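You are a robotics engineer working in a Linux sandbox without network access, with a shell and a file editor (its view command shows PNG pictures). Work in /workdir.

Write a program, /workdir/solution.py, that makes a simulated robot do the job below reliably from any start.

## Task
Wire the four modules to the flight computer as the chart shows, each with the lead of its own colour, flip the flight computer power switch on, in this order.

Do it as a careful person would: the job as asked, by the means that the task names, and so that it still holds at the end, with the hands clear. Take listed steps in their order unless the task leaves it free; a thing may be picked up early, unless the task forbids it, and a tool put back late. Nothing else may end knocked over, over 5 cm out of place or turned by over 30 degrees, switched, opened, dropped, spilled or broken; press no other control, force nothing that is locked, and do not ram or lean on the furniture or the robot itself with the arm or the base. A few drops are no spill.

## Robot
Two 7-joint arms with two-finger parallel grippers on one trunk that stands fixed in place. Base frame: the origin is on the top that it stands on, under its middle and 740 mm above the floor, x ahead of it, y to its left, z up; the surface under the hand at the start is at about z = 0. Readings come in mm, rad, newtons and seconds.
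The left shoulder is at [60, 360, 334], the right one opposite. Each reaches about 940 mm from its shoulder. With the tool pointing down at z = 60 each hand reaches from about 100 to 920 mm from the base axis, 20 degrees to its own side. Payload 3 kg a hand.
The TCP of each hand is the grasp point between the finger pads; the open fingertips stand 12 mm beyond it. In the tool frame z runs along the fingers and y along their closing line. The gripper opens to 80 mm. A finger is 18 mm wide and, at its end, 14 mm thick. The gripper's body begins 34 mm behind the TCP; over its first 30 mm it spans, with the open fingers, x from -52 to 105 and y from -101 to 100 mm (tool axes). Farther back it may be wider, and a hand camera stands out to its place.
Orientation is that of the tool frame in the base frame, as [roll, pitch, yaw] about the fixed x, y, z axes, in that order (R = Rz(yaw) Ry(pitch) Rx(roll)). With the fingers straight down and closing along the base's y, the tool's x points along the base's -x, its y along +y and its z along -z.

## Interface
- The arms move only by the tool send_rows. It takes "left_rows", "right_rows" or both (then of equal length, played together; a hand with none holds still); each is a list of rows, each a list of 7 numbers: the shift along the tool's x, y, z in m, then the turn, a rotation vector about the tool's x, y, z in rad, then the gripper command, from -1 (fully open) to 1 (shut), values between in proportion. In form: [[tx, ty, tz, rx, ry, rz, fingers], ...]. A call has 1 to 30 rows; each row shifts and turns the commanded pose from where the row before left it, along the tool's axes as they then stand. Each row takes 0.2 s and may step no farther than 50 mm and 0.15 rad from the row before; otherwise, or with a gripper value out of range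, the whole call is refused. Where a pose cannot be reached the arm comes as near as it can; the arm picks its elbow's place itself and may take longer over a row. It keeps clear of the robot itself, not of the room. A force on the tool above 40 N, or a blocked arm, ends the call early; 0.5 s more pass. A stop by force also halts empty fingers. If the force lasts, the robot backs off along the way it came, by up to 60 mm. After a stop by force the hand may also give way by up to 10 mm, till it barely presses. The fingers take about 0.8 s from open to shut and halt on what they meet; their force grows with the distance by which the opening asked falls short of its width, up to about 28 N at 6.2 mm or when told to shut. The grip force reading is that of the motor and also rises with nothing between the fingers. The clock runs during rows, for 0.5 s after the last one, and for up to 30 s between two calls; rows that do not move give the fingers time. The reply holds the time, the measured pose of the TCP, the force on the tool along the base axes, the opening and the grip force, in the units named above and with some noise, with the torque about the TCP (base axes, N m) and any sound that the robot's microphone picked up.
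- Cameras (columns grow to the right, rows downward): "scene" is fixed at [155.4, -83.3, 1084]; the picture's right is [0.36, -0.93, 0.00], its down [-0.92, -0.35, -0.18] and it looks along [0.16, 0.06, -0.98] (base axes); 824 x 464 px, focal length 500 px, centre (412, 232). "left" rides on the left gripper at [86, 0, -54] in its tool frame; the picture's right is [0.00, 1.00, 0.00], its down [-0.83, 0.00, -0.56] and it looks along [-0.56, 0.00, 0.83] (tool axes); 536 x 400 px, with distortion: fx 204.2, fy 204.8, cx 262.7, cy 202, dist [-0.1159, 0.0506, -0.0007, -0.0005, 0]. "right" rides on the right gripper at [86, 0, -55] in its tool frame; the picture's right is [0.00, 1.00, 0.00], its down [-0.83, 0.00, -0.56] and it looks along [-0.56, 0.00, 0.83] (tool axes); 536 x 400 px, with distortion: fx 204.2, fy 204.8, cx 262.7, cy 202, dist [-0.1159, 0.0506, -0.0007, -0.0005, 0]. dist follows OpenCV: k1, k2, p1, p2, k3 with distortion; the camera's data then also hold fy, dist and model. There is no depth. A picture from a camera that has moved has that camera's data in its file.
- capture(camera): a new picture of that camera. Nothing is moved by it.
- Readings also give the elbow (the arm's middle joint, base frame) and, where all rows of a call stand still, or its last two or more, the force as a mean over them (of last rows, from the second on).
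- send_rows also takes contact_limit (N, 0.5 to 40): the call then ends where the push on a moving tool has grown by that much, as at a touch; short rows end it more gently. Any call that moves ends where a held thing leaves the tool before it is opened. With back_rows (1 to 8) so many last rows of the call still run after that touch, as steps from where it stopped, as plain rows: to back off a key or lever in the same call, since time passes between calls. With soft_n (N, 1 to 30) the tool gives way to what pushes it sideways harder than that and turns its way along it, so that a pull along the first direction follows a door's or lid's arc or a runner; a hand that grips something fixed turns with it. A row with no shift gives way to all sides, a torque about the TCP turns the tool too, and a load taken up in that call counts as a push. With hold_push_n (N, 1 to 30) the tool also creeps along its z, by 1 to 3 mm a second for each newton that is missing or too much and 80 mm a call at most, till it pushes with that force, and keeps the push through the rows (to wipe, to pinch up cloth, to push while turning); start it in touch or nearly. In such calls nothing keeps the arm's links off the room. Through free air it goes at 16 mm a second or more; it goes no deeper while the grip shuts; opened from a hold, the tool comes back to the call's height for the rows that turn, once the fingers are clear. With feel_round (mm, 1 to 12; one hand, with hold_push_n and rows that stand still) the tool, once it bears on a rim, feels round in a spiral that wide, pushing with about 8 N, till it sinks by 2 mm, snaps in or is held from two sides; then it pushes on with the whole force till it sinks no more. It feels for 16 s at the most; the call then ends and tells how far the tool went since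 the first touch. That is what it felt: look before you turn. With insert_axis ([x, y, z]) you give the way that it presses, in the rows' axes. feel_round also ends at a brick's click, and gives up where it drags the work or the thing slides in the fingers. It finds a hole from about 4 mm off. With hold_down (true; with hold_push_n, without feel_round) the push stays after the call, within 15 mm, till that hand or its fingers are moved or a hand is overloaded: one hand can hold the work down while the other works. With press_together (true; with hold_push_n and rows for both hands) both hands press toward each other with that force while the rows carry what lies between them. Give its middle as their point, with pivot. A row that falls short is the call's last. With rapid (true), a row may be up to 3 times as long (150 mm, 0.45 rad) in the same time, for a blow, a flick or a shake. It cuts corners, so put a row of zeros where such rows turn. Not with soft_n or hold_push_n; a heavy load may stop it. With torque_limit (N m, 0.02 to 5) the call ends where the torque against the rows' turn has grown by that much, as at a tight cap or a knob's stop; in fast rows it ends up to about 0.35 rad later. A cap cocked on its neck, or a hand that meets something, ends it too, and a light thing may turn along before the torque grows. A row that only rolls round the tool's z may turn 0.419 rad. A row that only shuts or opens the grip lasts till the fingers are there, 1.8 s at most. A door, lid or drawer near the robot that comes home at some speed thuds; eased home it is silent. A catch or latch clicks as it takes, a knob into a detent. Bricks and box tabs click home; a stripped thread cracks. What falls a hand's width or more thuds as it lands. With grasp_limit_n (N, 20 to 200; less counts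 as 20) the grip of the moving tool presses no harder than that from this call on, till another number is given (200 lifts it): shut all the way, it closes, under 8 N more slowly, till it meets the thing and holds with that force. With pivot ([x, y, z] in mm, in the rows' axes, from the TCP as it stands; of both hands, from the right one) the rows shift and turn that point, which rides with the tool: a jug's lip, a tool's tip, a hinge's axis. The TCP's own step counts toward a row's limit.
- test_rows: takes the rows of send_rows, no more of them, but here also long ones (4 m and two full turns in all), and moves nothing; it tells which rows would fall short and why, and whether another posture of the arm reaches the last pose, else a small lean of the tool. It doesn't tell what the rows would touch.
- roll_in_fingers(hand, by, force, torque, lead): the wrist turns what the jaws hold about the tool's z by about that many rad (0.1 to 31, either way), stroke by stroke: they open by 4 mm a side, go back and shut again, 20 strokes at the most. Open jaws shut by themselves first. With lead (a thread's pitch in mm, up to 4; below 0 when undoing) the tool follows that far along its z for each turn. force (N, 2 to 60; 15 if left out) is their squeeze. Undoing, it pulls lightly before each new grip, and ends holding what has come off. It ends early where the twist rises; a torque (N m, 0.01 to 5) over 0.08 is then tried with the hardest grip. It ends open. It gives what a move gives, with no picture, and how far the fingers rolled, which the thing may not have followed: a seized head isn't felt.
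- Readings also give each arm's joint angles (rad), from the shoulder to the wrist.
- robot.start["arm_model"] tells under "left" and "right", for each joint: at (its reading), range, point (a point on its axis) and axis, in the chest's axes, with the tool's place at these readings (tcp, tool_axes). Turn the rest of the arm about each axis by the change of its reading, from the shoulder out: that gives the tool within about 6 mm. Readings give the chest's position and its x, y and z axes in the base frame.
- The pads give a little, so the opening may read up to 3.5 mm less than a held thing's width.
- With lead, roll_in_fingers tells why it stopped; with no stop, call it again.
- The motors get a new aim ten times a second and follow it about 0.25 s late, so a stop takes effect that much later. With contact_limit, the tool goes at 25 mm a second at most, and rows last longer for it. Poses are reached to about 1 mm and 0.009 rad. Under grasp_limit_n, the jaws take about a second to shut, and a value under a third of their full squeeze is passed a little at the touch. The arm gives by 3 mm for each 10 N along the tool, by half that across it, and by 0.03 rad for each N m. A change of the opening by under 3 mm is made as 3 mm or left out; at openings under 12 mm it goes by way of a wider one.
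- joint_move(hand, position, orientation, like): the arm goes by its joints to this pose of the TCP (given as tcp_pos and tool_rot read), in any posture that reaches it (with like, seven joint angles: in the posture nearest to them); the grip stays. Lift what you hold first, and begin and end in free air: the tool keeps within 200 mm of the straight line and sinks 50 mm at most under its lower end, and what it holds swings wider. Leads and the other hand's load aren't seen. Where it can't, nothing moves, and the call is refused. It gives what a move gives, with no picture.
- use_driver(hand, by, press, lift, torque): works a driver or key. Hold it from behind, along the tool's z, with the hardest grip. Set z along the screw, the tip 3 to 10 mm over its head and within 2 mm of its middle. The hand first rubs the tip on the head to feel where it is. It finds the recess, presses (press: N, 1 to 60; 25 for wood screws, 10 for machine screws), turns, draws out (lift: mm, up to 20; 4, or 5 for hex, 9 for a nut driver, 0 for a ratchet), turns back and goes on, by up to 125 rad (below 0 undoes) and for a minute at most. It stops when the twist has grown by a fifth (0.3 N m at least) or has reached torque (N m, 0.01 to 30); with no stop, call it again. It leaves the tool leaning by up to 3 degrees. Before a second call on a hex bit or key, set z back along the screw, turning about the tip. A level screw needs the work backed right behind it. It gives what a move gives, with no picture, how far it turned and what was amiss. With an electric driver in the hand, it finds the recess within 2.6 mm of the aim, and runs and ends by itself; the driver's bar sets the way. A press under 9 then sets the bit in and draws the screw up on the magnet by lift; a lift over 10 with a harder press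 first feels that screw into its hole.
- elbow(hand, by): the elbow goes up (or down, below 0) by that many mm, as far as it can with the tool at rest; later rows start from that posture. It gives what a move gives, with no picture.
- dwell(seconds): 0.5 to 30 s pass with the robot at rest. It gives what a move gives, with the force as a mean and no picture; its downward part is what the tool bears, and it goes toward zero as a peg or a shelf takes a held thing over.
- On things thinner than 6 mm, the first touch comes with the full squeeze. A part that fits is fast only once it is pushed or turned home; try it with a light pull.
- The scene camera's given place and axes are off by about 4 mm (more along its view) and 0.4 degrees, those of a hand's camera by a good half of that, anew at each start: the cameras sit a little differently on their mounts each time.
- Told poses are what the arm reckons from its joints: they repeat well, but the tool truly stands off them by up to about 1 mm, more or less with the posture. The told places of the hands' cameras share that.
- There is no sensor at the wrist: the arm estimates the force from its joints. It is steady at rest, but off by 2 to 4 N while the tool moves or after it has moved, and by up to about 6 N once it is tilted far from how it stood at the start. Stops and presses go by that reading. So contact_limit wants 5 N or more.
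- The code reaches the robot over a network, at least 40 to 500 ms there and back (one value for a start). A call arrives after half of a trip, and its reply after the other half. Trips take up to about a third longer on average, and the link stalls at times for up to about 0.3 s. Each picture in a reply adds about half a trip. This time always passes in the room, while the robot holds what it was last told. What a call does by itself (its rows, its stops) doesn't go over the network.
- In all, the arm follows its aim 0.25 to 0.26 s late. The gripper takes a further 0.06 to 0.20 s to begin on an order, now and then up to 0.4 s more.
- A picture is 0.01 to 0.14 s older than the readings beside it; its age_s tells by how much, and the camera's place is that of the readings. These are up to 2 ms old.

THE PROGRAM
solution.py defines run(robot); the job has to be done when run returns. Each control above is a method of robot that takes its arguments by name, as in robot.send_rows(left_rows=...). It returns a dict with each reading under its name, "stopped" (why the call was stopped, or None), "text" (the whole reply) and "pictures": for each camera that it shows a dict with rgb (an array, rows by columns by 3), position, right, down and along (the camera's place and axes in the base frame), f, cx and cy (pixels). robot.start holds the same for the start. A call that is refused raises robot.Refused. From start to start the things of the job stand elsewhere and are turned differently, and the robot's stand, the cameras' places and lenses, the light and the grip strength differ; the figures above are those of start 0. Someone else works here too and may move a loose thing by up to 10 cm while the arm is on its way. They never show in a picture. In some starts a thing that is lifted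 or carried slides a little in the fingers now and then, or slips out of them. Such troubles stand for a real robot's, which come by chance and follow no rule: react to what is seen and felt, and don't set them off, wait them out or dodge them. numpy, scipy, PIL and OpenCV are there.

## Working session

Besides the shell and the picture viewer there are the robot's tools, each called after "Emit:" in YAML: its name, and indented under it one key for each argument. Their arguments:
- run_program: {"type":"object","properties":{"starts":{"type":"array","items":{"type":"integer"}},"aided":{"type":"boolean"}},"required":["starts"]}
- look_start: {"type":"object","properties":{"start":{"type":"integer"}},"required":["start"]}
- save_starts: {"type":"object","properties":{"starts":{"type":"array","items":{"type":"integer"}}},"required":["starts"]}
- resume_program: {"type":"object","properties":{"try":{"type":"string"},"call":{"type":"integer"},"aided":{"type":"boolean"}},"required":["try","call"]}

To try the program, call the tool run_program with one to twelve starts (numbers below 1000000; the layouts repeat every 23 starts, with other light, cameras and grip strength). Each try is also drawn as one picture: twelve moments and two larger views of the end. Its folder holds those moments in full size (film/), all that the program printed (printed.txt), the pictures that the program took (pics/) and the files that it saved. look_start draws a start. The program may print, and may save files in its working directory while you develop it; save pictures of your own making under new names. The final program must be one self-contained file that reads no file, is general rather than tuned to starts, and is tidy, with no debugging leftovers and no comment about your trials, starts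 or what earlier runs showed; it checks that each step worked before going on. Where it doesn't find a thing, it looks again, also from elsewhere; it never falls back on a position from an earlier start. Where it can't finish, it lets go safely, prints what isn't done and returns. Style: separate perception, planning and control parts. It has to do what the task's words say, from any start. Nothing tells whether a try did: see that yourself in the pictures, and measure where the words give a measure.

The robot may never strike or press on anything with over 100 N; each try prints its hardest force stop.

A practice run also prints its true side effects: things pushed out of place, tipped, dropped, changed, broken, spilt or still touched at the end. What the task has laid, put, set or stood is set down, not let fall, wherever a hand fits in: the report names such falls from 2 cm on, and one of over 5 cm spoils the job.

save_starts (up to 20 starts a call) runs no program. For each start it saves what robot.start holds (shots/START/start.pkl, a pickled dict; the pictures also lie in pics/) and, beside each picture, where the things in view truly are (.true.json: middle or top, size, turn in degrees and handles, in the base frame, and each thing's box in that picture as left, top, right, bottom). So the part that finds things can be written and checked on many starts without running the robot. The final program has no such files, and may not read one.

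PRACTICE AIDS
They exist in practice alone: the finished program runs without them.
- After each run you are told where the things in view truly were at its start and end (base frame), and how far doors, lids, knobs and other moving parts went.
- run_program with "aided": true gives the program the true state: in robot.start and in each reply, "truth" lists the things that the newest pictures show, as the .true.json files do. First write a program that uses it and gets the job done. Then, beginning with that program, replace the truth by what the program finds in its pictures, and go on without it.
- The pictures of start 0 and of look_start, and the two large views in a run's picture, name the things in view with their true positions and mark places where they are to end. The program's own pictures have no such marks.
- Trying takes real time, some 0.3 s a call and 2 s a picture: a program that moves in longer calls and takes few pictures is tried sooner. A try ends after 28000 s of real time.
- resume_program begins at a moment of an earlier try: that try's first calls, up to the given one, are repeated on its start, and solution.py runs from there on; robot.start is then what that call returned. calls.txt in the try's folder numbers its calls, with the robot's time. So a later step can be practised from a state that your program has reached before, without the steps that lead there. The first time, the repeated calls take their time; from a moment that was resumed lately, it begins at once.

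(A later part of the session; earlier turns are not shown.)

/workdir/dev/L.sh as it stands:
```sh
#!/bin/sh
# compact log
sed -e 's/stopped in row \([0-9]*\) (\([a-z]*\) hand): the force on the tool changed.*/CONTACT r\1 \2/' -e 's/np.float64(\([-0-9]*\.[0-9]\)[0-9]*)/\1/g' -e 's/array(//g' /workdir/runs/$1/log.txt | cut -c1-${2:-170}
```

```bash
cd /workdir; sed -n 300,600p src/d_planning.py
```

```text
        """Points round the part of the table that a lead encloses once it is wired."""
        low, high = (socket.y for socket in self.rig.pair(colour))
        sag, angles = 0.44 * np.sqrt(max(CABLE_LENGTH ** 2 - (high - low) ** 2, 0)), np.linspace(0, np.pi, 9)
        bow = np.c_[-38 - sag * np.sin(angles), (high + low + (high - low + 20) * np.cos(angles)) / 2, 0 * angles]
        return self.rig.frame(np.r_[bow, bow * (0, 1, 0)])[:, :2]

    def sweep(self, colour):
        """Points round the part of the table that a lead passes over as it is wired."""
        lines = [self.bow(colour), self.leads[colour].line]
        if not self.rig.seats(colour):
            for lead, socket in pairings(self.rig, self.leads[colour], colour):
                lines += list(self.carried(lead.knots, self.rig.frame([socket.seat.p])[:, :2]))
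        return np.concatenate(lines)

    def awkwardness(self, lines):
        """The cost of each line's first half: near the table's edge or the rig, or with a plug that is hard to take."""
        frame = self.rig.frame
        depth, aside = np.moveaxis((lines[:, :11] - frame.p[:2]) @ frame.R[:2, :2], -1, 0)
        to_cable = np.linalg.norm(lines[:, 4:, None] - lines[:, None, :2], axis=-1).min((1, 2))
        return (2 * np.maximum(np.abs(aside) - 550, 0).max(1) + 0.5 * np.maximum(-340 - depth, 0).max(1)
                + 3 * np.clip(depth[:, 0] + 45, 0, 80) + 1.5 * np.clip(depth[:, 5:].max(1) + 90, 0, 80)
                + 3 * np.maximum(40 - to_cable, 0) + 2 * remoteness(lines[:, 0])
                + 80 * np.maximum(np.abs(wrap(heading(lines) - frame.yaw)) - 1, 0) ** 2)

    def others(self, colour):
        return [lead for other, lead in self.leads.items() if other != colour]

    def tangles(self, colour, lead, lines):
        """How many crossings and hooks the lead has once it is moved to lie along each of these lines.

        Where it passes under another it goes on doing so, as its plugs are only moved over things."""
        counts, hooks = np.zeros((2, len(lines)))
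        for other in self.others(colour):
            signs = crossings(lines, other.knots)
            under = lead.underpasses(other) if other.underpasses(lead) or crossings(lead.knots, other.knots).sum() else 0
            over = signs.sum((1, 2)) - under
            counts += np.maximum(np.abs(signs).sum((1, 2)), abs(under) + np.abs(over))
            hooks += under * over != 0
        return counts, hooks

    def escapes(self, lead, lines):
        """Under how many wired leads the lead's first half passes, and how many of them it no longer crosses along each line.

        Drawn out from under them it comes free; lifted over them it is hooked."""
        above = [other.knots for other in self.wired
                 if lead.lies_under(other)[:len(lead.cable) // 2].any() and crossings(lead.knots[:11], other.knots).sum()]
        return len(above), sum((crossings(lines[:, :11], knots).sum((1, 2)) == 0 for knots in above), np.zeros(len(lines)))

    def mess(self, colour, lead, lines):
        """The cost of this lead's lying along each of these lines of knots."""
        counts, hooks = self.tangles(colour, lead, lines)
        cost = self.CROSSING * counts + self.HOOK * hooks + self.awkwardness(lines) + self.awkwardness(lines[:, ::-1])
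        for other in self.others(colour):
            nearness = np.maximum(25 - KDTree(other.line).query(lines)[0], 0)
            cost += 0.6 * nearness.sum(1) + 2 * nearness[:, [0, -1]].sum(1)
        swept, overrun = np.zeros(lines.shape[:2]), np.zeros((len(lines), 2))
        for earlier in itertools.takewhile(colour.__ne__, self.leads):
            gaps, to_bow = outside(self.sweeps[earlier], lines), outside(self.bows[earlier], lines[:, [0, -1]])
            swept = np.maximum(swept, self.MARGIN - gaps)
            overrun = np.maximum(overrun, np.maximum(self.PLUG_MARGIN - gaps[:, [0, -1]], self.BOW_MARGIN - to_bow))
        return cost + 3 * np.minimum(swept, 80).max(1) + 0.4 * swept.sum(1) + 6 * np.minimum(overrun, 35).sum(1)

    def total_mess(self):
        return sum(self.mess(colour, lead, lead.knots[None])[0] for colour, lead in self.leads.items())

    def gains(self, colour, lead, lines):
        """How much less of a mess the lead is along each of these lines; it is not to move where it lies under another."""
        pinned = [knot for other in self.others(colour) for knot in cdist(lead.cable[lead.lies_under(other)], lead.knots).argmin(1)]
        upset = np.linalg.norm(lines[:, pinned] - lead.knots[pinned], axis=-1).max(1, initial=0)
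        return self.mess(colour, lead, lead.knots[None]) - self.mess(colour, lead, lines) - 8 * np.maximum(upset - 30, 0)

    def carried(self, lines, places):
        """The lines after their first plug has been set down at these places, pointing at the rig."""
        return predict(lines, 0, places - lines[..., 0, :], wrap(self.rig.frame.yaw - heading(lines)))


@dataclass
class Move:
    colour: str
    cost: float
    sign: int               # which arm
    tools: list             # the poses that it has to reach
    start: Frame


@dataclass
class Carry(Move):
    """Take a plug and put it into a socket; with no socket, or failing that, set it down on a spot."""
    grip: Grip
    socket: Socket
    spot: Frame


@dataclass
class Drag(Move):
    """Pinch a cable and draw it along, and its plug with it."""
    end: Frame


class Rake(Drag):
    """Set the shut fingers down between a cable and the rig, and sweep the cable out."""


def pairings(rig, lead, colour):
    """The lead as seen from each loose end, with that end's socket.

    The ends are shared out so that, turned toward the rig, they leave a plain bow between them and no loop."""
    if rig.seats(colour):
        return [(lead.reversed(), socket) for socket in rig.pair(colour) if not socket.filled]
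    knots = lead.knots
    turns = wrap(rig.frame.yaw - heading(np.array([knots, knots[::-1]])))
    leftward = wrap(np.diff(np.angle(np.diff(knots @ (1, 1j))))).sum() + turns[1] - turns[0]
    if not lead.whole or np.triu(crossings(knots, knots), 2).any():
        leftward = (knots[1] - knots[-2]) @ rig.frame.R[:2, 1]
    return list(zip((lead.reversed(), lead) if leftward > 0 else (lead, lead.reversed()), rig.pair(colour)))


def takes(room, lead, grips):
    """Those of the grips with which the first plug of the lead can be taken."""
    plug = lead.plugs[0]
    return [grip for grip in grips if plug and not plug.on_side and room.suits(plug.level, grip)]


def plan_set_downs(room, lead, spots):
    """The ways to lay the lead's first plug on one of these spots, which come with their costs."""
    for grip, sign in itertools.product(takes(room, lead, body_grips(0, 0.28, -0.28)), (1, -1)):
        pose, grip = lead.plugs[0].level, replace(grip, widths=TILTED_WIDTHS)
        there = approach(pose @ grip.tool) + [pose @ grip.tool] + lift_path(room.rig, pose @ grip.tool)
        moves = []
        for cost, spot in spots:
            tools = there + [(spot @ grip.tool).at_height(CARRY_Z), spot @ grip.tool]
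            cost += 100 + 30 * abs(grip.lean) + strain(sign, tools) + 1e3 * (not room.rig.clears(tools[-1:], grip.opening))
            moves.append(Carry(room.colour, cost, sign, tools, pose, grip, None, spot))
        yield from sorted(moves, key=lambda move: move.cost)[:1]


def plan_carries(room, lead, socket, done):
    """The ways to bring the lead's first plug to its socket, or else to a better place near that."""
    if not takes(room, lead, body_grips(0, 0.14, 0.28, -0.28) + [BY_BOOT]):
        return
    rig, pose = room.rig, lead.plugs[0].level
    spot = room.spot(socket, [pose] + [move.start for move in done if isinstance(move, Carry)])
    towing = 0.2 * max(np.linalg.norm(lead.cable[-1] - rig.frame((-STAND_OFF, socket.y, 0))[:2]) - 0.9 * CABLE_LENGTH, 0)
    yield from plan_set_downs(room, lead, [(towing, spot)])
    grips = grips_for(rig, socket)
    least = min(strain(sign, push_path(rig, socket, grips[0])) for sign in (1, -1))
    for grip, sign in itertools.product(takes(room, lead, grips), (1, -1)):
        tool = pose @ grip.tool
        tools = approach(tool) + [tool] + carry_path(rig, tool, socket.y) + push_path(rig, socket, grip)
        cost = towing + 30 * abs(grip.lean) + strain(sign, tools) - least
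        yield Carry(room.colour, cost, sign, tools, pose, grip, socket, spot)


PINCH_OPENING = 18.0
PINCH_PLAY = 4.0        # how far from the middle of the fingers the cable may lie
PINCH_RELEASE = 45.0    # a bent cable stays wedged between fingers that open less
PINCH_Z = FINGERTIP + 1.2
DRAG_Z = 34.0


def plan_pinches(room, cable):
    """The best places to pinch the cable near its start: their cost, index in the cable and tool pose."""
    pinches = []
    for k in range(3, min(len(cable) - 10, 66), 3):
        along, rest, choices = heading(cable[[k - 2, k + 2]]), np.r_[cable[:max(k - 6, 0)], cable[k + 7:]], []
        for turn, aside in itertools.product((0, -0.35, 0.35, np.pi, np.pi - 0.35, np.pi + 0.35), (0, -PINCH_PLAY, PINCH_PLAY)):
            tool = hand((*cable[k], PINCH_Z), along + turn) @ Frame((0, aside, 0))
            fingers = room.footprint(tool, PINCH_OPENING)
            free = min(room.to_cables(fingers).min(), cdist(fingers[:, :2], rest).min() - CABLE_RADIUS)
            cost = 1.5 * k + 12 * abs(np.sin(turn)) + abs(aside) + 3 * abs(tool.yaw) + 3 * max(8 - free, 0)
            if abs(tool.yaw) < 2.0 and room.to_cables(tool(box((-9, 0, 9), (-9, 0, 9), (0,)))).min() > 3:
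                choices.append((cost + 400 * (free < 2), k, tool))
        choices.sort(key=lambda pinch: pinch[0])
        pinches += itertools.islice((pinch for pinch in choices if room.rig.clears([pinch[2]], PINCH_OPENING, CLEARANCE + 3)), 1)
    return sorted(pinches, key=lambda pinch: pinch[0] + min(strain(sign, approach(pinch[2]) + [pinch[2]]) for sign in (1, -1)))[:8]


def plan_drags(room, layout, lead, socket):
    """The ways to draw the lead's first plug into the open, each with its gain."""
    rig = room.rig
    turns = np.radians(np.arange(-20, 21, 20) if rig.depth(lead.head) > CAUGHT_DEPTH else np.arange(-120, 121, 20))
    for cost, index, tool in plan_pinches(room, lead.cable):
        back, ends = heading(np.array([tool.p[:2], lead.head])), []
        for turn, way in itertools.product(turns, range(40, 221, 20)):
            goal = tool.p[:2] + way * direction(back + turn)
            last = hand((*goal, DRAG_Z), tool.yaw + np.clip(wrap(rig.frame.yaw - back - np.pi), -0.8, 0.8) * min(way / 100, 1))
            if (rig.depth(goal) > -320 and room.within_tether(goal, CABLE_STEP * index + 20)
                    and (rig.depth(goal) < -110 or rig.clears([last.at_height(PINCH_Z)], PINCH_RELEASE))):
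                ends.append(last)
        if not ends:
            continue
        shifts, yaws = np.array([end.p - tool.p for end in ends])[:, :2], np.array([end.yaw for end in ends])
        held = np.linalg.norm(lead.knots[:-1] + lead.knots[1:] - 2 * tool.p[:2], axis=1).argmin()
        lines = predict(lead.knots, held, shifts, wrap(yaws - tool.yaw), bool(rig.seats(room.colour)))
        gains, (above, left) = layout.gains(room.colour, lead, lines), layout.escapes(lead, lines)
        costs = (170 + cost + 0.3 * np.linalg.norm(shifts, axis=1) + room.overtaking(lead, socket, lines[:, 0]) + 200 * (above - left)
                 + 12 * wrap(heading(lines) - rig.frame.yaw) ** 2 + 2 * np.maximum(30 - np.linalg.norm(lines[:, 0] - lead.head, axis=1), 0)
                 + [room.crowding(level((*line[0], PLUG_HALF[2]), heading(line))) for line in lines])
        for sign in (1, -1):
            drags = []
            for k in np.argsort(costs - 0.3 * gains)[:30]:
                tools = approach(tool) + [tool, tool.at_height(DRAG_Z), ends[k], approach(ends[k])[-1]]
                drags.append((Drag(room.colour, costs[k] + strain(sign, tools), sign, tools, tool, ends[k]), gains[k]))
            yield min(drags, key=lambda drag: drag[0].cost - 0.3 * drag[1])


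def plan_rakes(room, lead):
    """The ways to sweep the cable out where it runs so close along the rig that the hand cannot pinch it."""
    rig, cable, lean = room.rig, lead.cable, 0.28
    height = PINCH_Z + FINGER_HALF_WIDTH * np.sin(lean)
    for k, beyond in itertools.product(range(3, min(len(cable) - 10, 40), 3), (14, 22)):
        tool = hand((*cable[k], height), rig.frame.yaw, lean).shifted(beyond * rig.frame.R[:, 0])
        fingers, askew = room.footprint(tool, 0), abs(np.cos(heading(cable[[k - 2, k + 2]]) - rig.frame.yaw))
        free = min(room.to_cables(fingers).min(), cdist(fingers[:, :2], lead.line).min() - CABLE_RADIUS)
        if rig.depth(cable[k]) > -115 and askew < 0.7 and free > 3 and rig.clears([tool, approach(tool)[-1]], 0):
            shifts = -np.arange(20, 121, 10)[:, None] * rig.frame.R[:, 0]
            clear = np.cumprod([room.to_cables(fingers + shift).min() > 0 for shift in shifts]).sum()
            end = tool.shifted(shifts[max(clear - 2, 3)])
            tools = approach(tool) + [tool, end, approach(end)[-1]]
            for sign in (1, -1):
                yield Rake(room.colour, 550 + 1.5 * k + 30 * askew - 10 * clear + strain(sign, tools), sign, tools, tool, end)


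def effort(lines, places):
    """The cost of taking the first plug of the lines to these places; a cable that is pushed goes astray."""
    shifts = places - lines[..., 0, :]
    return 0.2 * np.linalg.norm(shifts, axis=1) + 1.5 * np.maximum(-(shifts * direction(heading(lines))).sum(1) - 40, 0)


def plan_clearing(room, layout, lead, socket, done):
    """The spots where the lead's first plug is less in the way, maybe once the other is laid beside it; with their costs."""
    frame, worth = room.rig.frame, WORTH_CLEARING + WEARINESS * len(done)
    tried = [lead.head] + [pose.p[:2] for move in done for pose in (move.start, move.tools[-1])]
    places = frame(box(np.arange(-265, -60, 25), np.arange(-525, 526, 25), (0,)))[:, :2]
    places = places[(room.overtaking(lead, socket, places) == 0) & (remoteness(places) < 25) & (cdist(places, tried).min(1) > 40)
                    & (np.linalg.norm(places - lead.knots[-1], axis=1) < CABLE_LENGTH + 50)]
    if not len(places):
        return []
    lines, beside = layout.carried(lead.knots, places), places - 110 * room.side(socket)
    gains, later = (layout.gains(room.colour, lead, some) for some in (lines, layout.carried(lines[:, ::-1], beside)[:, ::-1]))
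    later = 0.8 * later + 0.2 * gains - 100 - effort(lines[:, ::-1], beside) - 8 * remoteness(lead.knots[-1])
    costs = effort(lead.knots, places) - np.where(np.linalg.norm(places - lead.head, axis=1) > 60, np.maximum(gains, later), gains)
    costs += layout.HOOK * layout.escapes(lead, lines)[1]
    spots = [(costs[k], Frame((*places[k], PLUG_HALF[2]), frame.R)) for k in np.argsort(costs)[:60] if costs[k] < -worth]
    return [(cost + room.unfitness(spot, BY_BODY), spot) for cost, spot in spots]


def plan_order(rig, leads, wired):
    """The leads' layout, with equally urgent ones in the order that leaves the least to be cleared."""
    orders = [order for order in itertools.permutations(leads)
              if list(map(rig.urgency, order)) == list(map(rig.urgency, leads))]
    return min((Layout(rig, {colour: leads[colour] for colour in order}, wired) for order in orders), key=Layout.total_mess)


def plan_moves(table, rig, leads, wired, done):
    """All moves that bring the job on, the best first; the leads come in the order of their wiring.

    Leads are laid apart before the first of them is wired.  A plug between the modules is drawn out before
    another move can jam it there.  Of two ends, one that need not pass the other is put in first."""
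    layout, ranked = plan_order(rig, leads, wired), []
    for place, (colour, whole_lead) in enumerate(layout.leads.items()):
        room, ends = Room(table, rig, colour), pairings(rig, whole_lead, colour)
        caught = [rig.depth(lead.head) > CAUGHT_DEPTH for lead, _ in ends]
        own = [move for move in done if move.colour == colour]
        for (lead, socket), is_caught in zip(ends, caught):
            waits = 2000 * (any(caught) and not is_caught)
            clearing = len(ends) == 2 and lead.whole and len(own) < MOST_CLEARING
            spots = plan_clearing(room, layout, lead, socket, own) if clearing else []
            set_downs = list(plan_set_downs(room, lead, spots))
            ranked += [(move.cost - 500 + waits, move) for move in set_downs if move.cost < 170]
            barred = clearing and not set_downs and (is_caught or spots)
            drags = list(plan_drags(room, layout, lead, socket)) if place == 0 or barred else []
            ranked += [(move.cost - 700 - gain + waits, move) for move, gain in drags if barred]
            if place == 0:
                seat = rig.frame(socket.seat.p)[:2]
                line = layout.carried(lead.knots, seat[None])
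                hooks, trapped = layout.tangles(colour, lead, line)[1][0], layout.escapes(lead, line)[1][0]
                waits += 0 if is_caught else 600 * (room.overtaking(lead, socket, seat) > 0) + 300 * hooks
                ranked += [(move.cost - 0.3 * min(gain, 0) + waits, move) for move, gain in drags]
                ranked += [(move.cost + waits, move) for move in plan_rakes(room, lead)]
                ranked += [(move.cost + waits + 500 * trapped, move) for move in plan_carries(room, lead, socket, done)]

    def repeats(move):
        return sum(type(old) is type(move) and np.linalg.norm(old.start.p - move.start.p) < 8 for old in done)

    return [move for _, move in sorted(ranked, key=lambda entry: entry[0] + 350 * repeats(entry[1]))]
```

```bash
cd /workdir; cat src/e_control.py; cat src/x_debug.py; cat build.sh
```

```text
# =============================================================================================
# Control
# =============================================================================================

PULL_LIMIT = 10.0       # N; about what pulls a plug out
TOUCH_LIMIT = 12.0      # N; clear of the noise in the force
PUSH_LIMIT = 22.0       # N; enough to send a plug home


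class Setback(Exception):
    """A step did not work."""


class Arm:
    """One arm with its hand and camera."""

    def __init__(self, robot, side):
        self.robot, self.side = robot, side
        self.sign = 1 if side == 'left' else -1
        self.reply = robot.start
        self.upright = list(self.reading('joint angles'))
        self.aside = hand((340, 560 * self.sign, 300))      # where it waits, out of the other's way
        self.command = FULL_OPENING
        self.taken_at = None                                # the pose at which it took what it holds
        self.opening = FULL_OPENING                         # the opening with which it lets that go
        self.mount, self.grey, self.rig_frame = np.zeros(6), None, None

    def reading(self, name):
        return self.reply[f'{self.side}_{name}']

    @property
    def pose(self):
        return Frame(self.reading('tcp_pos'), Rotation.from_euler('xyz', self.reading('tool_rot')).as_matrix())

    @property
    def width(self):
        return self.reading('grip_width')

    @property
    def twisted(self):
        return np.abs(np.array(self.reading('joint angles'))[[2, 4]]).max() > 0.8

    def heard(self, sound):
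        return any(line.startswith('heard') and sound in line for line in self.reply['text'].splitlines())

    def is_at(self, pose):
        off = pose.inv @ self.pose
        return np.linalg.norm(off.p) < 5 and Rotation.from_matrix(off.R).magnitude() < 0.06

    def rows(self, poses, step=45.0, turn=0.13):
        """Rows that lead in straight lines from the present pose through these."""
        rows, last = [], self.pose
        for pose in poses:
            rotation = Rotation.from_matrix(last.R.T @ pose.R).as_rotvec()
            count = int(max(np.linalg.norm(pose.p - last.p) / step, np.linalg.norm(rotation) / turn)) + 1
            for k in range(count):
                axes = last.R @ Rotation.from_rotvec(rotation * k / count).as_matrix()
                shift = axes.T @ (pose.p - last.p) / count / 1000
                rows.append([*map(float, shift), *map(float, rotation / count), 1 - 2 * self.command / FULL_OPENING])
            last = pose
        return rows

    def play(self, *poses, step=45.0, **options):
        """Send the hand through these poses; tells whether that went without a stop."""
        rows = self.rows(poses, step)
        for first in range(0, len(rows), 30):
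            self.reply = self.robot.send_rows(**{f'{self.side}_rows': rows[first:first + 30]}, **options)
            if self.reply['stopped'] or 'out of reach' in self.reply['text']:
                return False
        return True

    def move(self, *poses, **options):
        """Go through these poses, and make up for the error of a long way; tells whether the last was reached."""
        goal = poses[-1]
        return self.play(*poses, **options) and (self.is_at(goal) or self.play(goal, **options) and self.is_at(goal))

    def go(self, *poses, **options):
        if not self.move(*poses, **options):
            raise Setback(f'the {self.side} arm was stopped on its way')

    def settle(self, pose, tolerance=0.4):
        """Come to a pose nearby as exactly as the joints allow."""
        for _ in range(3):
            off = self.pose.inv @ pose
            twist = np.r_[off.p, Rotation.from_matrix(off.R).as_rotvec()]
            if np.abs(twist[:3]).max() < tolerance:
                break
            self.play(self.pose.nudged(0.8 * twist))

    def reaches(self, poses):
        reply = self.robot.test_rows(**{f'{self.side}_rows': self.rows(poses, 1000.0, 1.5)})
        return 'fall short' not in reply['text']

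    def untwist(self, pose):
        """Go to a pose in free air by the joints, into the posture nearest to that of the start."""
        angles = Rotation.from_matrix(pose.R).as_euler('xyz')
        with suppress(self.robot.Refused):
            self.reply = self.robot.joint_move(hand=self.side, position=pose.p.tolist(),
                                               orientation=angles.tolist(), like=self.upright)

    def travel(self, pose):
        """Go to a pose in free air, by the joints if the straight way is barred."""
        if not self.move(pose):
            self.untwist(pose)
        if not self.is_at(pose):
            raise Setback(f'the {self.side} arm found no way')

    def rise(self):
        """Come up from the table; outward first, if the arm is folded too tightly for that."""
        high, low = approach(self.pose)
        if self.pose.p[2] < 120 and not self.move(self.pose.at_height(low.p[2]), low, high):
            self.move(high.at_height(self.pose.p[2]), high, contact_limit=TOUCH_LIMIT)

    def fingers(self, opening):
        self.command = opening
        self.play(self.pose)

    def take(self, widths, opening):
        """Shut the fingers on a thing that is about so wide, and that is to be let go with this opening."""
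        self.taken_at, self.opening = self.pose, opening
        self.fingers(0)
        if not widths[0] < self.width < widths[1]:
            raise Setback('the fingers did not close on the lead alone')

    def release(self):
        """Open the fingers and lift them off."""
        self.taken_at = None
        self.fingers(self.opening)
        self.play(self.pose.shifted((0, 0, 30)), step=15)

    def put_down(self, place, above=1.5):
        """Bring what the hand holds to this place and heading, lower it as it was taken, and release it."""
        turned = level((*place.p[:2], self.pose.p[2]), place.yaw - self.taken_at.yaw) @ Frame(R=self.taken_at.R)
        if self.width > 1:
            self.move(turned, step=20, contact_limit=PULL_LIMIT)
            self.play(self.pose.at_height(self.taken_at.p[2] + above), step=4, contact_limit=TOUCH_LIMIT)
        self.release()

    def look(self, rig=None):
        view = View(self.robot.capture(camera=self.side)['pictures'][self.side], self.pose, self.width)
        if self.grey is None:
            self.grey = table_grey(view)
        if rig:
            view.modules = rig.modules()
        return view.adjust(self.mount, self.grey)


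class Job:
    MOST_MOVES = 60
    MOVES_IN_TURN = 12      # after so many on one lead, the others get their turn

    def __init__(self, robot):
        self.robot = robot
        self.arms = {1: Arm(robot, 'left'), -1: Arm(robot, 'right')}
        self.rig = None
        self.switched_on = False

    # --------------------------------------------------------------------------- both arms

    def move_both(self, pose_for):
        """Bring each arm to its pose in free air, together where that works."""
        poses = {arm: pose_for(arm) for arm in self.arms.values()}
        rows = [arm.rows([pose]) for arm, pose in poses.items()]
        count = max(map(len, rows))
        if count <= 30:
            left, right = (r + [[0.0] * 6 + r[-1][6:]] * (count - len(r)) for r in rows)
            reply = self.robot.send_rows(left_rows=left, right_rows=right)
            for arm in poses:
                arm.reply = reply
        for arm, pose in poses.items():
            if not arm.is_at(pose):
                arm.travel(pose)

    def look_down(self, frame, x, y, z=230.0, lean=-0.15):
        """A picture by each hand, from y to its own side of the frame."""
        for arm in self.arms.values():
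            arm.command = FULL_OPENING
        self.move_both(lambda arm: frame @ hand((x, y * arm.sign, z), lean=lean))
        return [arm.look(self.rig) for arm in self.arms.values()]

    def park(self):
        """Set down whatever is held, and bring both hands up and aside."""
        for arm in self.arms.values():
            if arm.taken_at is not None:
                in_place = self.rig.clears([arm.pose.at_height(arm.taken_at.p[2])], arm.opening)
                arm.put_down(arm.pose if in_place else lift_path(self.rig, arm.pose)[-1])
            arm.rise()
        with suppress(Setback):
            if not all(arm.is_at(arm.aside) for arm in self.arms.values()):
                self.move_both(lambda arm: arm.aside)
        for arm in self.arms.values():
            if arm.twisted or not arm.is_at(arm.aside):
                arm.untwist(arm.aside)

    def nearer_arm(self, point):
        return self.arms[1 if point[1] > 0 else -1]

    # ------------------------------------------------------------------ the rig and the chart

    def find_rig(self):
        self.move_both(lambda arm: arm.pose.at_height(max(arm.pose.p[2], 400)))
        self.move_both(lambda arm: hand((400, 220 * arm.sign, 400)))
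        for x, y in ((400, 190), (450, 260), (340, 150), (450, 380)):
            frame = find_computer(self.look_down(Frame(), x, y))
            if frame is not None:
                break
        else:
            raise Setback('the flight computer was not found')
        self.park()
        modules, ports = {}, None
        for arm in self.arms.values():
            self.calibrate_arm(arm, frame)
            modules.update(self.find_modules(arm))
            ports = ports or self.read_chart(arm)
            self.park()
        if len(modules) < len(COLOURS) or ports is None:
            raise Setback('a module was not found' if ports else 'the chart could not be read')
        sockets = [Socket(f'the {colour} module', colour, y, True) for colour, y in modules.items()]
        sockets += [Socket(f'port {PORTS[k]}', colour, PORT_Y[k], False) for colour, k in ports.items()]
        frames = [arm.rig_frame for arm in self.arms.values()]
        self.rig = Rig(level(np.mean([f.p for f in frames], 0), np.mean([f.yaw for f in frames])), sockets)

    def calibrate_arm(self, arm, frame):
        """Fit the arm's camera and the rig's frame, as this arm finds it, to the port labels."""
        s, views = arm.sign, []
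        poses = [hand((-30, 90 * s, 150)), hand((-25, 10 * s, 125), -0.7 * s), hand((0, 0, 150), lean=-0.4),
                 hand((-25, -10 * s, 125), 0.7 * s), hand((-30, -90 * s, 150)), hand((-45, 0, 115), lean=0.12)]
        for rise in (0, 35):
            for pose in poses:
                arm.travel(frame @ pose.shifted((0, 0, rise)))
                views.append(arm.look())
            found = calibrate(views, frame, arm.grey)
            if found:
                arm.mount, arm.rig_frame = found
                note('calibrated', arm.side, arm.mount[:3], np.degrees(arm.mount[3:]), arm.rig_frame.p, np.degrees(arm.rig_frame.yaw))
                return
        raise Setback('the port labels could not be made out')

    def find_modules(self, arm):
        """The places of the modules on this arm's side."""
        modules = {}
        for y in (250, 180, 330):
            arm.travel(arm.rig_frame @ hand((-50, y * arm.sign, 140)))
            seen = find_modules([arm.look()], arm.rig_frame)
            modules = {**{colour: place for colour, place in seen.items() if place * arm.sign > 0}, **modules}
            if len(modules) >= len(COLOURS) / 2:
                break
        return modules

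    def read_chart(self, arm):
        for x, y, z in ((0, 0, 410), (-40, 60, 380), (-20, -60, 440)):
            arm.travel(arm.rig_frame @ hand((x, y * arm.sign, z), lean=0.3))
            ports = read_chart(arm.look(), arm.rig_frame)
            if ports:
                return ports
        return None

    # ------------------------------------------------------------------------ the leads

    def check_sockets(self):
        """Look whether each plug that was put in is still home: from close by where in doubt, and once all are in."""
        views, last = self.look_down(self.rig.frame, -55, 200), not self.rig.unwired()
        doubted = [socket for socket in self.rig.sockets
                   if socket.filled and (last or find_seated(views, socket.colour, self.rig.frame @ socket.seat) is None)]
        for arm in self.arms.values() if doubted else []:
            self.park()
            for socket in sorted(doubted, key=lambda socket: -arm.sign * socket.y):
                if self.nearer_arm(self.rig.frame(socket.seat.p)) is arm:
                    self.check_socket(arm, socket)
        if doubted:
            self.park()
        return views

    def check_socket(self, arm, socket):
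        """Look at a plug from close by, and push it home again if its cable has pulled it askew or back."""
        off = self.look_at_seat(arm, socket)
        socket.filled = False
        if off is not None and (off.p[0] < -0.8 or np.linalg.norm(off.p) > 2.4 or abs(off.yaw) > 0.07):
            self.straighten(arm, socket, level(off.p * (1, 1, 0), off.yaw))
            off = self.look_at_seat(arm, socket)
        socket.filled = off is not None and np.linalg.norm(off.p) < 2.5

    def look_at_seat(self, arm, socket):
        seat, arm.command = arm.rig_frame @ socket.seat, FULL_OPENING
        for pose in (hand((-5, 0, 120), lean=-0.3), hand((-20, 0, 85))):
            arm.travel(seat @ pose)
            off = find_seated([arm.look(self.rig)], socket.colour, seat)
            if off is not None:
                return off
        return None

    def straighten(self, arm, socket, off):
        grip, seat = grips_for(self.rig, socket)[0], arm.rig_frame @ socket.seat
        tool, arm.command, arm.opening = seat @ off @ grip.tool, grip.opening, grip.opening
        arm.go(tool.shifted((0, 0, 50)))
        arm.go(tool.shifted((0, 0, 16)), contact_limit=TOUCH_LIMIT)
        arm.settle(tool.shifted((0, 0, 16)), 0.7)
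        if arm.move(tool, step=3, contact_limit=TOUCH_LIMIT):
            arm.fingers(0)
            arm.play(seat @ grip.tool, seat @ Frame((6, 0, 0)) @ grip.tool, step=2, contact_limit=PUSH_LIMIT)
            note('straighten', socket.name, grip.back, arm.width, (seat @ grip.tool).inv(arm.pose.p))
            arm.play(seat @ grip.tool)
        arm.release()

    def trace(self, colours, views, doubts):
        """Map the table and trace these leads, with more pictures until all of them show; then the wired ones."""
        frame = self.rig.frame
        further = [(-165, 220, 240, -0.35), (-60, 420, 200), (-60, 140, 170)]
        for count, place in enumerate(further):
            views = views + self.look_down(frame, *place)
            table = TableMap(views, self.rig.solids(), (30, frame.p[0] + 110), frame.p[1] + (-620, 620))
            leads = {colour: table.lead(colour, self.rig.seats(colour)) for colour in colours}
            if count >= doubts and all(lead and lead.whole for lead in leads.values()):
                break
        for colour, lead in leads.items(): note('lead', colour, lead and (len(lead.cable) * 5, lead.whole, [p and (p.pose.p[:2].round().tolist(), round(np.degrees(p.pose.yaw)), round(float(p.quality), 2), p.on_side) for p in lead.plugs]))
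        if leads[colours[0]] is None:
            raise Setback(f'the {colours[0]} lead was not found')
        wired = [table.lead(colour, self.rig.seats(colour)) for colour in COLOURS if colour not in colours]
        return table, {colour: lead for colour, lead in leads.items() if lead}, [lead for lead in wired if lead]

    def look_close(self, arm, near):
        """A map of the table round a point, from where the hand stands."""
        return TableMap([arm.look(self.rig)], self.rig.solids(), *(near[:2, None] + (-70, 70)))

    def pick(self, arm, colour, expected, grip):
        """Look at the plug twice on the way down and take it; gives its pose in the tool's frame."""
        arm.command = grip.opening
        arm.go(*approach(expected @ grip.tool))
        table = self.look_close(arm, expected.p)
        room = Room(table, self.rig, colour)
        seen = [plug.level for plug in table.plugs(colour) if np.linalg.norm(plug.pose.p - expected.p) < 25]
        if not seen or not room.suits(seen[0], grip):
            raise Setback('the plug does not lie free where it was seen')
        arm.go((seen[0] @ grip.tool).shifted((0, 0, 30)), contact_limit=TOUCH_LIMIT)
        plug = measure_plug(table.views + [arm.look(self.rig)], colour, seen[0])
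        note('pick', plug.pose.p, np.degrees(Rotation.from_matrix(plug.pose.R).as_euler('xyz')), plug.quality, plug.on_side)
        if plug.quality < 0.5 or plug.on_side:
            raise Setback('the plug does not lie flat')
        tool = plug.level @ grip.tool
        arm.go(tool.shifted((0, 0, 13)), contact_limit=TOUCH_LIMIT)
        arm.settle(tool.shifted((0, 0, 13)), 0.7)
        arm.go(tool, step=3, contact_limit=TOUCH_LIMIT)
        arm.settle(tool)
        held = Frame(arm.pose.inv(plug.level.p) * (1, 0, 1), grip.tool.inv.R)
        arm.take(grip.widths, grip.opening)
        return held

    def carry(self, arm, grip, tools):
        arm.go(*tools, step=20, contact_limit=PULL_LIMIT)
        if not grip.widths[0] < arm.width < grip.widths[1]:
            raise Setback('the plug slipped from the fingers')

    def insert(self, arm, socket, grip, held):
        """Line the held plug up with its socket and push it home; tells whether it snapped in."""
        view = arm.look(self.rig)
        pose, quality = fit_plug([view], socket.colour, view.tool @ held, grip.play)
        slid = (view.tool @ held).inv @ pose
        note('held', slid.p, np.degrees(Rotation.from_matrix(slid.R).as_rotvec()), quality, arm.width)
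        if quality < 0.3 or np.linalg.norm(slid.p) > 5:
            return False
        ahead, stand_off = arm.rig_frame.R[:, 0], arm.pose
        home = arm.rig_frame @ socket.seat @ pose.inv @ view.tool
        before = home.shifted(-15 * ahead)
        arm.go(before.shifted((0, 0, 6) - 12 * ahead), before, step=15, contact_limit=TOUCH_LIMIT)
        arm.settle(before, 0.3)
        if self.push_home(arm, home, ahead):
            return True
        arm.play(arm.pose.shifted(-25 * ahead), step=4)
        self.carry(arm, grip, [stand_off])
        return False

    @staticmethod
    def push_home(arm, home, ahead):
        """Push; failing that, feel for the mouth; failing that, rock the plug, which may have tipped in the fingers."""
        axis = (home.R.T @ ahead).tolist()
        arm.play(home.shifted(8 * ahead), step=2, contact_limit=PUSH_LIMIT)
        note('push', arm.heard('snap'), (arm.pose.p - home.p).round(1))
        if not arm.heard('snap'):
            arm.play(*[arm.pose] * 10, hold_push_n=PUSH_LIMIT, feel_round=4, insert_axis=axis)
            note('feel', arm.heard('snap'), (arm.pose.p - home.p).round(1))
        up = 1 if arm.pose.p[2] < home.p[2] else -1
        for rise in (3 * up, 6 * up, -3 * up, -6 * up):
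            if not arm.heard('snap'):
                goal = home.shifted((arm.pose.p - home.p) @ ahead * ahead + (0, 0, rise))
                arm.play(goal, goal, goal, step=1, hold_push_n=20, insert_axis=axis)
                note('rock', arm.heard('snap'), (arm.pose.p - home.p).round(1))
        return arm.heard('snap')

    def do_carry(self, arm, move):
        held = self.pick(arm, move.colour, move.start, move.grip)
        if move.socket:
            self.carry(arm, move.grip, carry_path(self.rig, arm.pose, move.socket.y))
            if self.insert(arm, move.socket, move.grip, held):
                move.socket.filled = True
                return arm.release()
        else:
            self.carry(arm, move.grip, lift_path(self.rig, arm.pose))
        arm.put_down(move.spot @ move.grip.tool)

    @staticmethod
    def touch_down(arm, pose):
        """Bring the fingertips down to a pose just over the table."""
        arm.go(pose.shifted((0, 0, 20)), contact_limit=TOUCH_LIMIT)
        arm.go(pose.shifted((0, 0, 3)), step=4, contact_limit=TOUCH_LIMIT)
        arm.settle(pose)

    def do_drag(self, arm, move):
        arm.command = PINCH_OPENING
        arm.go(*approach(move.start))
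        table = self.look_close(arm, move.start.p)
        cable = move.start.inv(np.insert(table.places(table.tints[move.colour] > 1), 2, 0, axis=1))
        cable = cable[(np.abs(cable[:, :2]) < (6, 12)).all(1)]
        if len(cable) < 5:
            raise Setback('the cable is no longer where it was seen')
        aside = np.median(cable[:, 1])
        pinch = move.start @ Frame((0, aside - np.clip(aside, -PINCH_PLAY, PINCH_PLAY), 0))
        self.touch_down(arm, pinch)
        note('pinch', arm.pose.p[2])
        arm.take((1.0, 6.5), PINCH_RELEASE)
        arm.move(pinch.at_height(DRAG_Z), move.end, step=15, contact_limit=PULL_LIMIT)
        arm.put_down(arm.pose, above=6)

    def do_rake(self, arm, move):
        arm.command = 0
        arm.go(*approach(move.start))
        self.touch_down(arm, move.start)
        arm.move(move.end, step=15, contact_limit=PULL_LIMIT)
        arm.play(arm.pose.shifted(self.rig.frame.R @ (8, 0, 30)), step=15)

    def wire(self):
        """Look, make the best move and look again, until all plugs are seen to be home."""
        done, turns, doubts = [], dict.fromkeys(COLOURS, 0), 0
        for count in itertools.count():
            try:
                views = self.check_sockets()
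                if not self.rig.unwired() or count == self.MOST_MOVES:
                    return
                colours = sorted(self.rig.unwired(), key=lambda colour: turns[colour] // self.MOVES_IN_TURN)
                turns[colours[0]] += 1
                table, leads, wired = self.trace(colours, views, doubts // 2)
                self.park()
                moves = plan_moves(table, self.rig, leads, wired, done)
                move = next((move for move in moves[:30] if self.arms[move.sign].reaches(move.tools)), None)
                if move is None:
                    raise Setback(f'the {colours[0]} lead is out of reach')
                note('MOVE', move.colour, self.arms[move.sign].side, round(move.cost), move.start.p[:2].round(), round(np.degrees(move.start.yaw)), *((move.socket.name if move.socket else move.spot.p[:2].round(), move.grip.back, move.grip.lean) if isinstance(move, Carry) else ('drag' if type(move) is Drag else 'RAKE', move.end.p[:2].round())))
                turns[colours[0]] -= move.colour != colours[0]
                done.append(move)
                {Carry: self.do_carry, Drag: self.do_drag, Rake: self.do_rake}[type(move)](self.arms[move.sign], move)
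                doubts = 0
            except Setback as setback:
                note('SETBACK', setback)
                if count >= self.MOST_MOVES:
                    raise
                doubts += 1
            self.park()

    # ----------------------------------------------------------------------- the switch

    def find_switch(self, arm):
        arm.command = FULL_OPENING
        for height in (175, 210):
            views = []
            for pose in (hand((20, 0, height), -0.5), hand((20, -140, height), 0.5), hand((50, -70, height), lean=-0.3)):
                arm.travel(arm.rig_frame @ pose)
                views.append(arm.look())
            cap = find_switch(views, arm.rig_frame)
            note('switch', cap)
            if cap is not None:
                return cap
        raise Setback('the power switch was not found')

    def switch_on(self):
        """Tip the lever over with the shut fingers, and see that it stays there."""
        self.park()
        arm = self.nearer_arm(self.rig.frame(COMPUTER_TOP[1].mean(0)))
        cap = self.find_switch(arm)
        for farther in (0, 2, 4):
            if cap[0] < SWITCH_PIVOT_X:
                arm.command = 0
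                start = arm.rig_frame @ hand(cap + (-24, 0, 7))
                arm.go(start.at_height(140), start.at_height(105))
                arm.go(start, step=8, contact_limit=TOUCH_LIMIT)
                arm.play(start.shifted(arm.rig_frame.R[:, 0] * (25 + farther)), step=3, contact_limit=20)
                note('pushed', arm.rig_frame.inv(arm.pose.p), arm.heard('click'))
                arm.move(start, start.at_height(150))
                cap = self.find_switch(arm)
        self.switched_on = cap[0] > SWITCH_PIVOT_X

    def report(self):
        if self.rig is None:
            print('Not done: no lead is wired.')
        for socket in self.rig.sockets if self.rig else []:
            if not socket.filled:
                print(f'Not done: the {socket.colour} lead is not in {socket.name}.')
        print('Done: all leads are wired and the power is on.' if self.switched_on else 'Not done: the power is not on.')


def run(robot):
    job = Job(robot)
    try:
        job.find_rig()
        job.wire()
        if not job.rig.unwired():
            job.switch_on()
    except (Setback, robot.Refused) as reason:
        print(f'Stopped: {reason}.')
    job.park()
    job.report()


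import pickle, time, traceback
np.set_printoptions(precision=2, suppress=True, linewidth=170)
_CAP, _N = 2300, [0]
def note(*a):
    if a[0] == 'survey':
        return
    a = [round(float(x), 2) if isinstance(x, (float, np.floating)) else x for x in a]
    with open('log.txt', 'a') as f: print('#%d' % _N[0], *a, file=f)
class _Rec:
    def __init__(s, robot):
        s._r, s.start, s.Refused = robot, robot.start, robot.Refused
        s._keep('start', {}, robot.start)
    def _keep(s, name, kw, r):
        d = dict(r)
        if d.get('pictures'):
            d['pictures'] = {c: {k: (cv2.imencode('.png', np.ascontiguousarray(v))[1] if k == 'rgb' else v) for k, v in p.items()} for c, p in d['pictures'].items() if name != 'start'}
        with open('rec.pkl', 'ab') as f: pickle.dump((name, kw, d), f)
    def __getattr__(s, name):
        def call(**kw):
            _N[0] += 1
            try: r = getattr(s._r, name)(**kw)
            except s.Refused as e:
                s._keep(name, kw, {'refused': str(e)}); note('REFUSED', name, e); raise
            s._keep(name, kw, r)
            ex = [l[:260] for l in r['text'].split('\n') if not l.startswith(('left_', 'right_', 'chest', 'time_s', 'every row', 'stops so far', 'taken')) and 'joints allow' not in l]
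            if ex: note('  .', name, r.get('time_s'), *ex)
            if (r.get('time_s') or 0) > _CAP: raise SystemExit('time cap')
            return r
        return call
_run = run
def run(robot):
    t = time.time()
    try: _run(_Rec(robot))
    except BaseException:
        note('CRASH', traceback.format_exc()); print('CRASH', traceback.format_exc()[-400:])
    note('END', round(time.time() - t))
#!/bin/sh
cd /workdir; cat src/[a-x]_*.py > solution.py; python3 -c "import solution"
```

```bash
cd /workdir; dev/S.sh 026_start99 40 | sed 's/\( t!\)\{3,\}/ t!!!/g'; echo ------; dev/S.sh 026_start122 40 | sed 's/\( t!\)\{3,\}/ t!!!/g'
```

```text
#46 yR -254 [370 -301] -7 [389 -425] -0.28
#71 yR -338 [388 -179] 21 [389 -350] 
#97 gL -230 [387 191] 31 [340 100] .28 c108 t!
#122 rs gR 330 [181 129] -72 D [141 134]
#145 gL -656 [303 105] -1 [264 75]  c159
#171 rR -1090 [335 211] -3 [290 275] 
#198 gR -81 [352 292] 31 [340 200] 
#220 bR -36 [365 -43] -26 [314 -100] 
#243 gL -159 [339 199] -3 [365 425] -0.28
#265 gL -86 [362 426] 32 [340 500] -0.28
#289 gR 275 [239 169] -78 D [250 208]
#312 gL -146 [338 500] 45 [315 550] -0.28
#335 rL -128 [319 127] -28 [315 175] -0.28
#358 bL -898 [303 -68] -63 [239 -100] 
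#382 bR -984 [387 93] -37 [314 -25] .28
#406 bL -935 [244 -96] -43 [189 -125] 
#429 bR -764 [333 -34] -34 [264 -50] 
#452 bL -803 [194 -123] -38 [239 -150] 
#479 bL -755 [239 -149] -25 [264 -200] 
#504 bL -813 [262 -200] -25 [314 -225] 
#527 bL -834 [329 -85] -33 [314 -150] 
#551 bL -814 [310 -218] -24 [314 -275] 
#577 rR -465 [290 -86] -10 [289 -25] 
#600 rL -473 [291 -24] -1 [289 25] 
#627 rL -473 [290 26] 2 [289 75] 
#649 rR -596 [258 241] 41 [315 300] 
#673 rR -667 [314 299] 23 [365 350] .28
#700 rL -950 [361 350] 33 [365 400] -0.28
#722 rL -911 [305 60] -28 [364 75] 
#747 gR 316 [196 151] -6 D [158 136]
#769 rL -1098 [336 77] -17 [365 125] 
#794 gR -797 [320 106] -34 [315 150] 
#816 rL 4 [340 110] -13 E 0.14 |pOK
#844 rR 232 [311 281] 66 D [270 237]
#866 bR 206 [209 -27] 90 D [171 -13]
#887 bL 16 [219 -82] -35 blue-m 0 |pOK
#919 gs bR 232 [368 -51] -22 D [328 -57]
#942 bL 8 [421 -53] 24 C 0.28 c959 |p[-4.7 -0.3 -0.2] |f[-1.3 1.1 2.3] |r[-1.3 -0.5 0.2] |rOK
#974 gR 257 [286 -5] -45 D [252 -26]
#997 gR 13 [310 4] 93 green-m 0 |pOK
#1026 gR 253 [259 102] 88 D [317 21]
#1050 gL 222 [301 89] -90 D [304 29] |pz 14.7
#1074 gR 0 [348 87] 45 F boot |pOK
#1100 yR 178 [391 -349] -12 [359 240] -0.28
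#1127 yL -514 [297 -157] -81 [239 -150] 
#1150 yR 12 [330 184] 42 yellow-m 0.28 |pOK
#1179 yL 0 [243 -113] -81 A 0 c1193 |p[-4 -0.5 0.3] |f[-1.3 0.5 0.2] |rOK
#1207 rL 8 [364 153] 14 red-m 0.28
------

#46 yR -252 [370 -301] -8 [389 -425] -0.28
#68 yR -347 [388 -179] 22 [389 -350] 
#93 gL -223 [387 191] 30 [339 100] .28 c107
#119 rs bR -326 [366 -45] -29 [339 -75] 
#142 gs bR -225 [341 -76] -26 [289 -100] 
#167 rs bL -201 [291 -103] -35 [239 -100] 
#192 gs gR 334 [180 133] -65 D [141 139]
#217 bL -226 [245 -101] -38 [189 -100] 
#243 rR -219 [330 212] -3 [389 250] 
#270 rs rL -249 [390 249] 1 [389 550]  t!
#297 rR 239 [281 205] -80 D [305 281]
#322 bR -379 [405 77] -43 [314 -0] .28
#346 gR -522 [269 78] -31 [214 75] 
#372 bR -183 [315 3] -37 [239 -0] 
#397 rL -64 [352 233] -60 [389 375] 
#419 rL 142 [389 374]  [358 2] -0.28
#443 rL 4 [358 3] -37 E 0.14 |pOK
#474 rR 248 [293 263] 75 D [297 143]
#498 gR 284 [299 237] -20 D [156 166]
#519 bs bR 620 [208 17] -32 D [207 -23] |pz 15.4
#549 g!s bL -360 [193 -87] -9 [189 -150] 
#582 g! rR 117 [266 231] 32 [372 164] 
#608 gL 54 [231 161] -12 [364 475] -0.28
#630 rL 8 [373 163] 3 red-m 0.28 |pOK
#658 gs bL 0 [247 -38] -26 C 0 |pOK
#685 gs bL 17 [199 -145] -52 blue-m 0 |pOK t!!!
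#714 gR 153 [199 120] -89 [372 -141] -0.28
#739 gR 0 [371 -141] -25 green-m 0 |pOK
#765 gR 0 [301 210] 80 F boot |pOK
#796 yR 182 [392 -350] -15 [302 253] 
#820 yL 0 [260 -136] -70 A 0 |pOK
#849 yR 8 [303 254] 18 yellow-m 0.28 |pOK <#901 heard: click> |#909 END 3078
```

```bash
cd /workdir; sed -n 185,209p src/b_perception.py; sed -n 1,22p src/c_perception.py; cat dev/t2.py | head -60
```

```text
        fit = least_squares(misses, x, loss='soft_l1', f_scale=0.3, x_scale=spread)
        x = fit.x
    note('calib', len(seen), np.median(np.abs(fit.fun[:-10])))
    return (x[:6], placed(x)) if np.median(np.abs(fit.fun[:-10])) < 0.4 else None


def find_modules(views, frame):
    """The place of each module along the front line, by the colour and label of its front."""
    axes = FRONT_AXES @ frame.R.T
    reach, found = 500, {}
    for colour in COLOURS:
        best = 0.0
        for view in views:
            front = view.patch(view.tint(colour) > 1, frame((0, 0, 16)), axes, (2 * reach, 24), 1.0).mean(0)
            filled = np.convolve(front, np.ones(61) / 61, 'same')
            y = reach - np.mean(np.flatnonzero(filled > 0.95 * filled.max())) if filled.max() > 0.6 else 0
            if abs(y) < COMPUTER[:, 1].max():
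                continue
            middle = frame((0, y, MODULE_LABEL_Z))
            place = find_label(view, middle, axes, MODULE_LABEL_SIZE, (25, 7), colour)
            weight = 1 / np.linalg.norm(middle - view.pose.p)
            if place is not None and weight > best:
                best, found[colour] = weight, frame.inv(place)[1]
                note('module', colour, frame.inv(place))
    return found


def read_chart(view, frame):
    """The port of each colour, from the lines under the computer's box on the chart; or None."""
    axes = np.array([[0, -1.0, 0], [-0.3, 0, -0.954]]) @ frame.R.T
    flat = lambda image: view.patch(image, frame((185, 0, 230)), axes, (640, 360), 2.0)
    value = flat(view.hsv[..., 2])
    paper = cv2.dilate(cv2.blur(flat(view.white), (5, 5)), np.ones((121, 121), np.uint8))
    coloured = np.max([flat(view.tint(colour)) for colour in COLOURS], axis=0) > 1.4
    dark = ((value < 0.55 * paper) & ~coloured).astype(np.uint8)
    _, _, stats, _ = cv2.connectedComponentsWithStats(cv2.morphologyEx(dark, cv2.MORPH_OPEN, np.ones((3, 3))))
    for left, top, width, height, area in stats[1:]:
        if not (120 < width < 460 and 1.5 < width / height < 3.5 and area > 0.5 * width * height):
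            continue
        band = np.s_[top + height + round(0.03 * width):top + height + round(0.12 * width), left:left + width]
        places = {}
        for colour in COLOURS:
            line = flat(view.tint(colour))[band].sum(0) / (0.09 * width)
            if line.max() > 0.6:
                across = np.median(np.flatnonzero(line > 0.6 * line.max())) / width
                places[colour] = (across - 0.5) / 0.147 + (len(PORTS) - 1) / 2
        note('chart', {c: round(float(p), 2) for c, p in places.items()})
exec(open('/workdir/dev/c2.py').read())
def show(m):
    return f"{m.colour[0]} {m.cost:.0f}{'LR'[m.sign<0]} {m.start.p[:2].round().astype(int).tolist()}/{np.degrees(m.start.yaw):.0f} "+((f"{m.socket.name if m.socket else m.spot.p[:2].round().tolist()} {m.grip.back:.0f}/{m.grip.lean}") if isinstance(m,Carry) else f"{type(m).__name__} {m.end.p[:2].round().tolist()}")
ims=[]
for it in sys.argv[1:]:
    d,ns=it.split(':'); rig,cal,W,P=first_views(d)
    for k in map(int,ns.split(',')):
        n=P[k] if k<30 else max(p for p in P if p<=k)
        vs=views_at(W,cal,rig,n); T=TableMap(vs,rig.solids(),(30,565),(-650,650))
        L={c:T.lead(c,rig.seats(c)) for c in rig.unwired()}; L={c:l for c,l in L.items() if l}
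        Wd=[l for l in (T.lead(c,rig.seats(c)) for c in COLOURS if c not in rig.unwired()) if l]; t=time.time(); ms=plan_moves(T,rig,L,Wd,[]); lay=plan_order(rig,L,Wd); L=lay.leads
        print(d,n,'%.1fs'%(time.time()-t),len(ms),{c[0]:round(float(lay.mess(c,l,l.knots[None])[0])) for c,l in L.items()},' | '.join(show(m) for m in ms[:4]))
        im=draw(T,L,rig); seen=set()
        for j,m in enumerate(ms):
            key=(m.colour,int(np.linalg.norm(L[m.colour].line[0]-m.start.p[:2])<np.linalg.norm(L[m.colour].line[-1]-m.start.p[:2])))
            if key in seen or len(seen)>3: continue
            seen.add(key); e=m.end.p if isinstance(m,Drag) else m.tools[-1].p
            cv2.arrowedLine(im,tuple(T.cells(m.start.p).astype(int).tolist()),tuple(T.cells(e).astype(int).tolist()),(255,0,255) if j==0 else (90,90,90),2 if j==0 else 1,tipLength=0.08)
        ims.append(lab(crop(im,T,rig,560),f'{d[4:]} #{n}'))
save(grid(ims,2))
```

```bash
cd /workdir; python3 dev/t2.py 026_start99:46,122,220,358,452,577,747,816 2>&1 | cut -c1-260
```

```text
026_start99 40 2.5s 82 {'r': 636, 'b': 2608, 'y': 710, 'g': 2950} y -260R [370, -301]/-7 [389.0, -425.0] 8/-0.28 | y -257L [386, -178]/-6 [264.0, -225.0] 8/0 | y -252L [386, -178]/-6 [264.0, -225.0] 8/-0.28 | y -245L [386, -178]/-6 [264.0, -225.0] 8/0.28
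026_start99 114 2.5s 86 {'r': 716, 'b': 2612, 'g': 2904, 'y': 0} g 339R [183, 124]/-87 Drag [146.0, 141.0] | g 367R [174, 138]/-78 Drag [140.0, 158.0] | g 410R [175, 167]/74 Drag [138.0, 153.0] | g 519R [172, 152]/88 Drag [140.0, 175.0]
026_start99 214 1.8s 53 {'r': 841, 'b': 1662, 'y': 0, 'g': 2090} b -35R [365, -43]/-26 [314.0, -100.0] 8/0 | b -30L [365, -43]/-26 [314.0, -100.0] 8/0 | b -27R [365, -43]/-26 [314.0, -100.0] 8/-0.28 | b -23R [365, -43]/-26 [339.0, -100.0] 8/0.28
026_start99 351 2.2s 69 {'r': 1342, 'b': 2111, 'y': 0, 'g': 1760} b -902L [303, -68]/-62 [239.0, -100.0] 8/0 | b -898R [303, -68]/-62 [239.0, -100.0] 8/-0.28 | b -893L [303, -68]/-62 [239.0, -100.0] 8/0.28 | b -893L [303, -68]/-62 [239.0, -100.0] 8/-0.28
026_start99 446 2.1s 72 {'r': 1362, 'b': 1306, 'y': 0, 'g': 1940} b -792L [194, -123]/-38 [239.0, -150.0] 8/0 | b -784L [194, -123]/-38 [239.0, -150.0] 8/0.28 | b -784L [194, -123]/-38 [239.0, -150.0] 8/-0.28 | r -506L [245, 8]/-49 [264.0, 75.0] 8/0
026_start99 571 2.3s 76 {'r': 1393, 'b': 1239, 'y': 0, 'g': 2021} b -815L [335, -164]/-24 [264.0, -200.0] 8/0 | b -806L [335, -164]/-24 [264.0, -200.0] 8/0.28 | b -806L [335, -164]/-24 [264.0, -200.0] 8/-0.28 | b -775R [335, -164]/-24 [264.0, -200.0] 8/-0.28
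026_start99 741 3.1s 90 {'r': 1350, 'b': 2071, 'g': 2666, 'y': 0} g 318R [195, 151]/-10 Drag [158.0, 136.0] | g 325R [183, 163]/-18 Drag [146.0, 149.0] | r -1072L [365, 71]/-6 [365.0, 125.0] 8/0 | r -1066R [365, 71]/-6 [365.0, 125.0] 8/0
026_start99 810 2.5s 75 {'r': 1025, 'b': 2330, 'g': 2421, 'y': 0} g -802R [309, 146]/-5 [265.0, 100.0] 8/0 | g -798L [309, 146]/-5 [265.0, 100.0] 8/-0.28 | g -793R [309, 146]/-5 [265.0, 100.0] 8/-0.28 | g -793R [309, 146]/-5 [265.0, 100.0] 8/0.28
```

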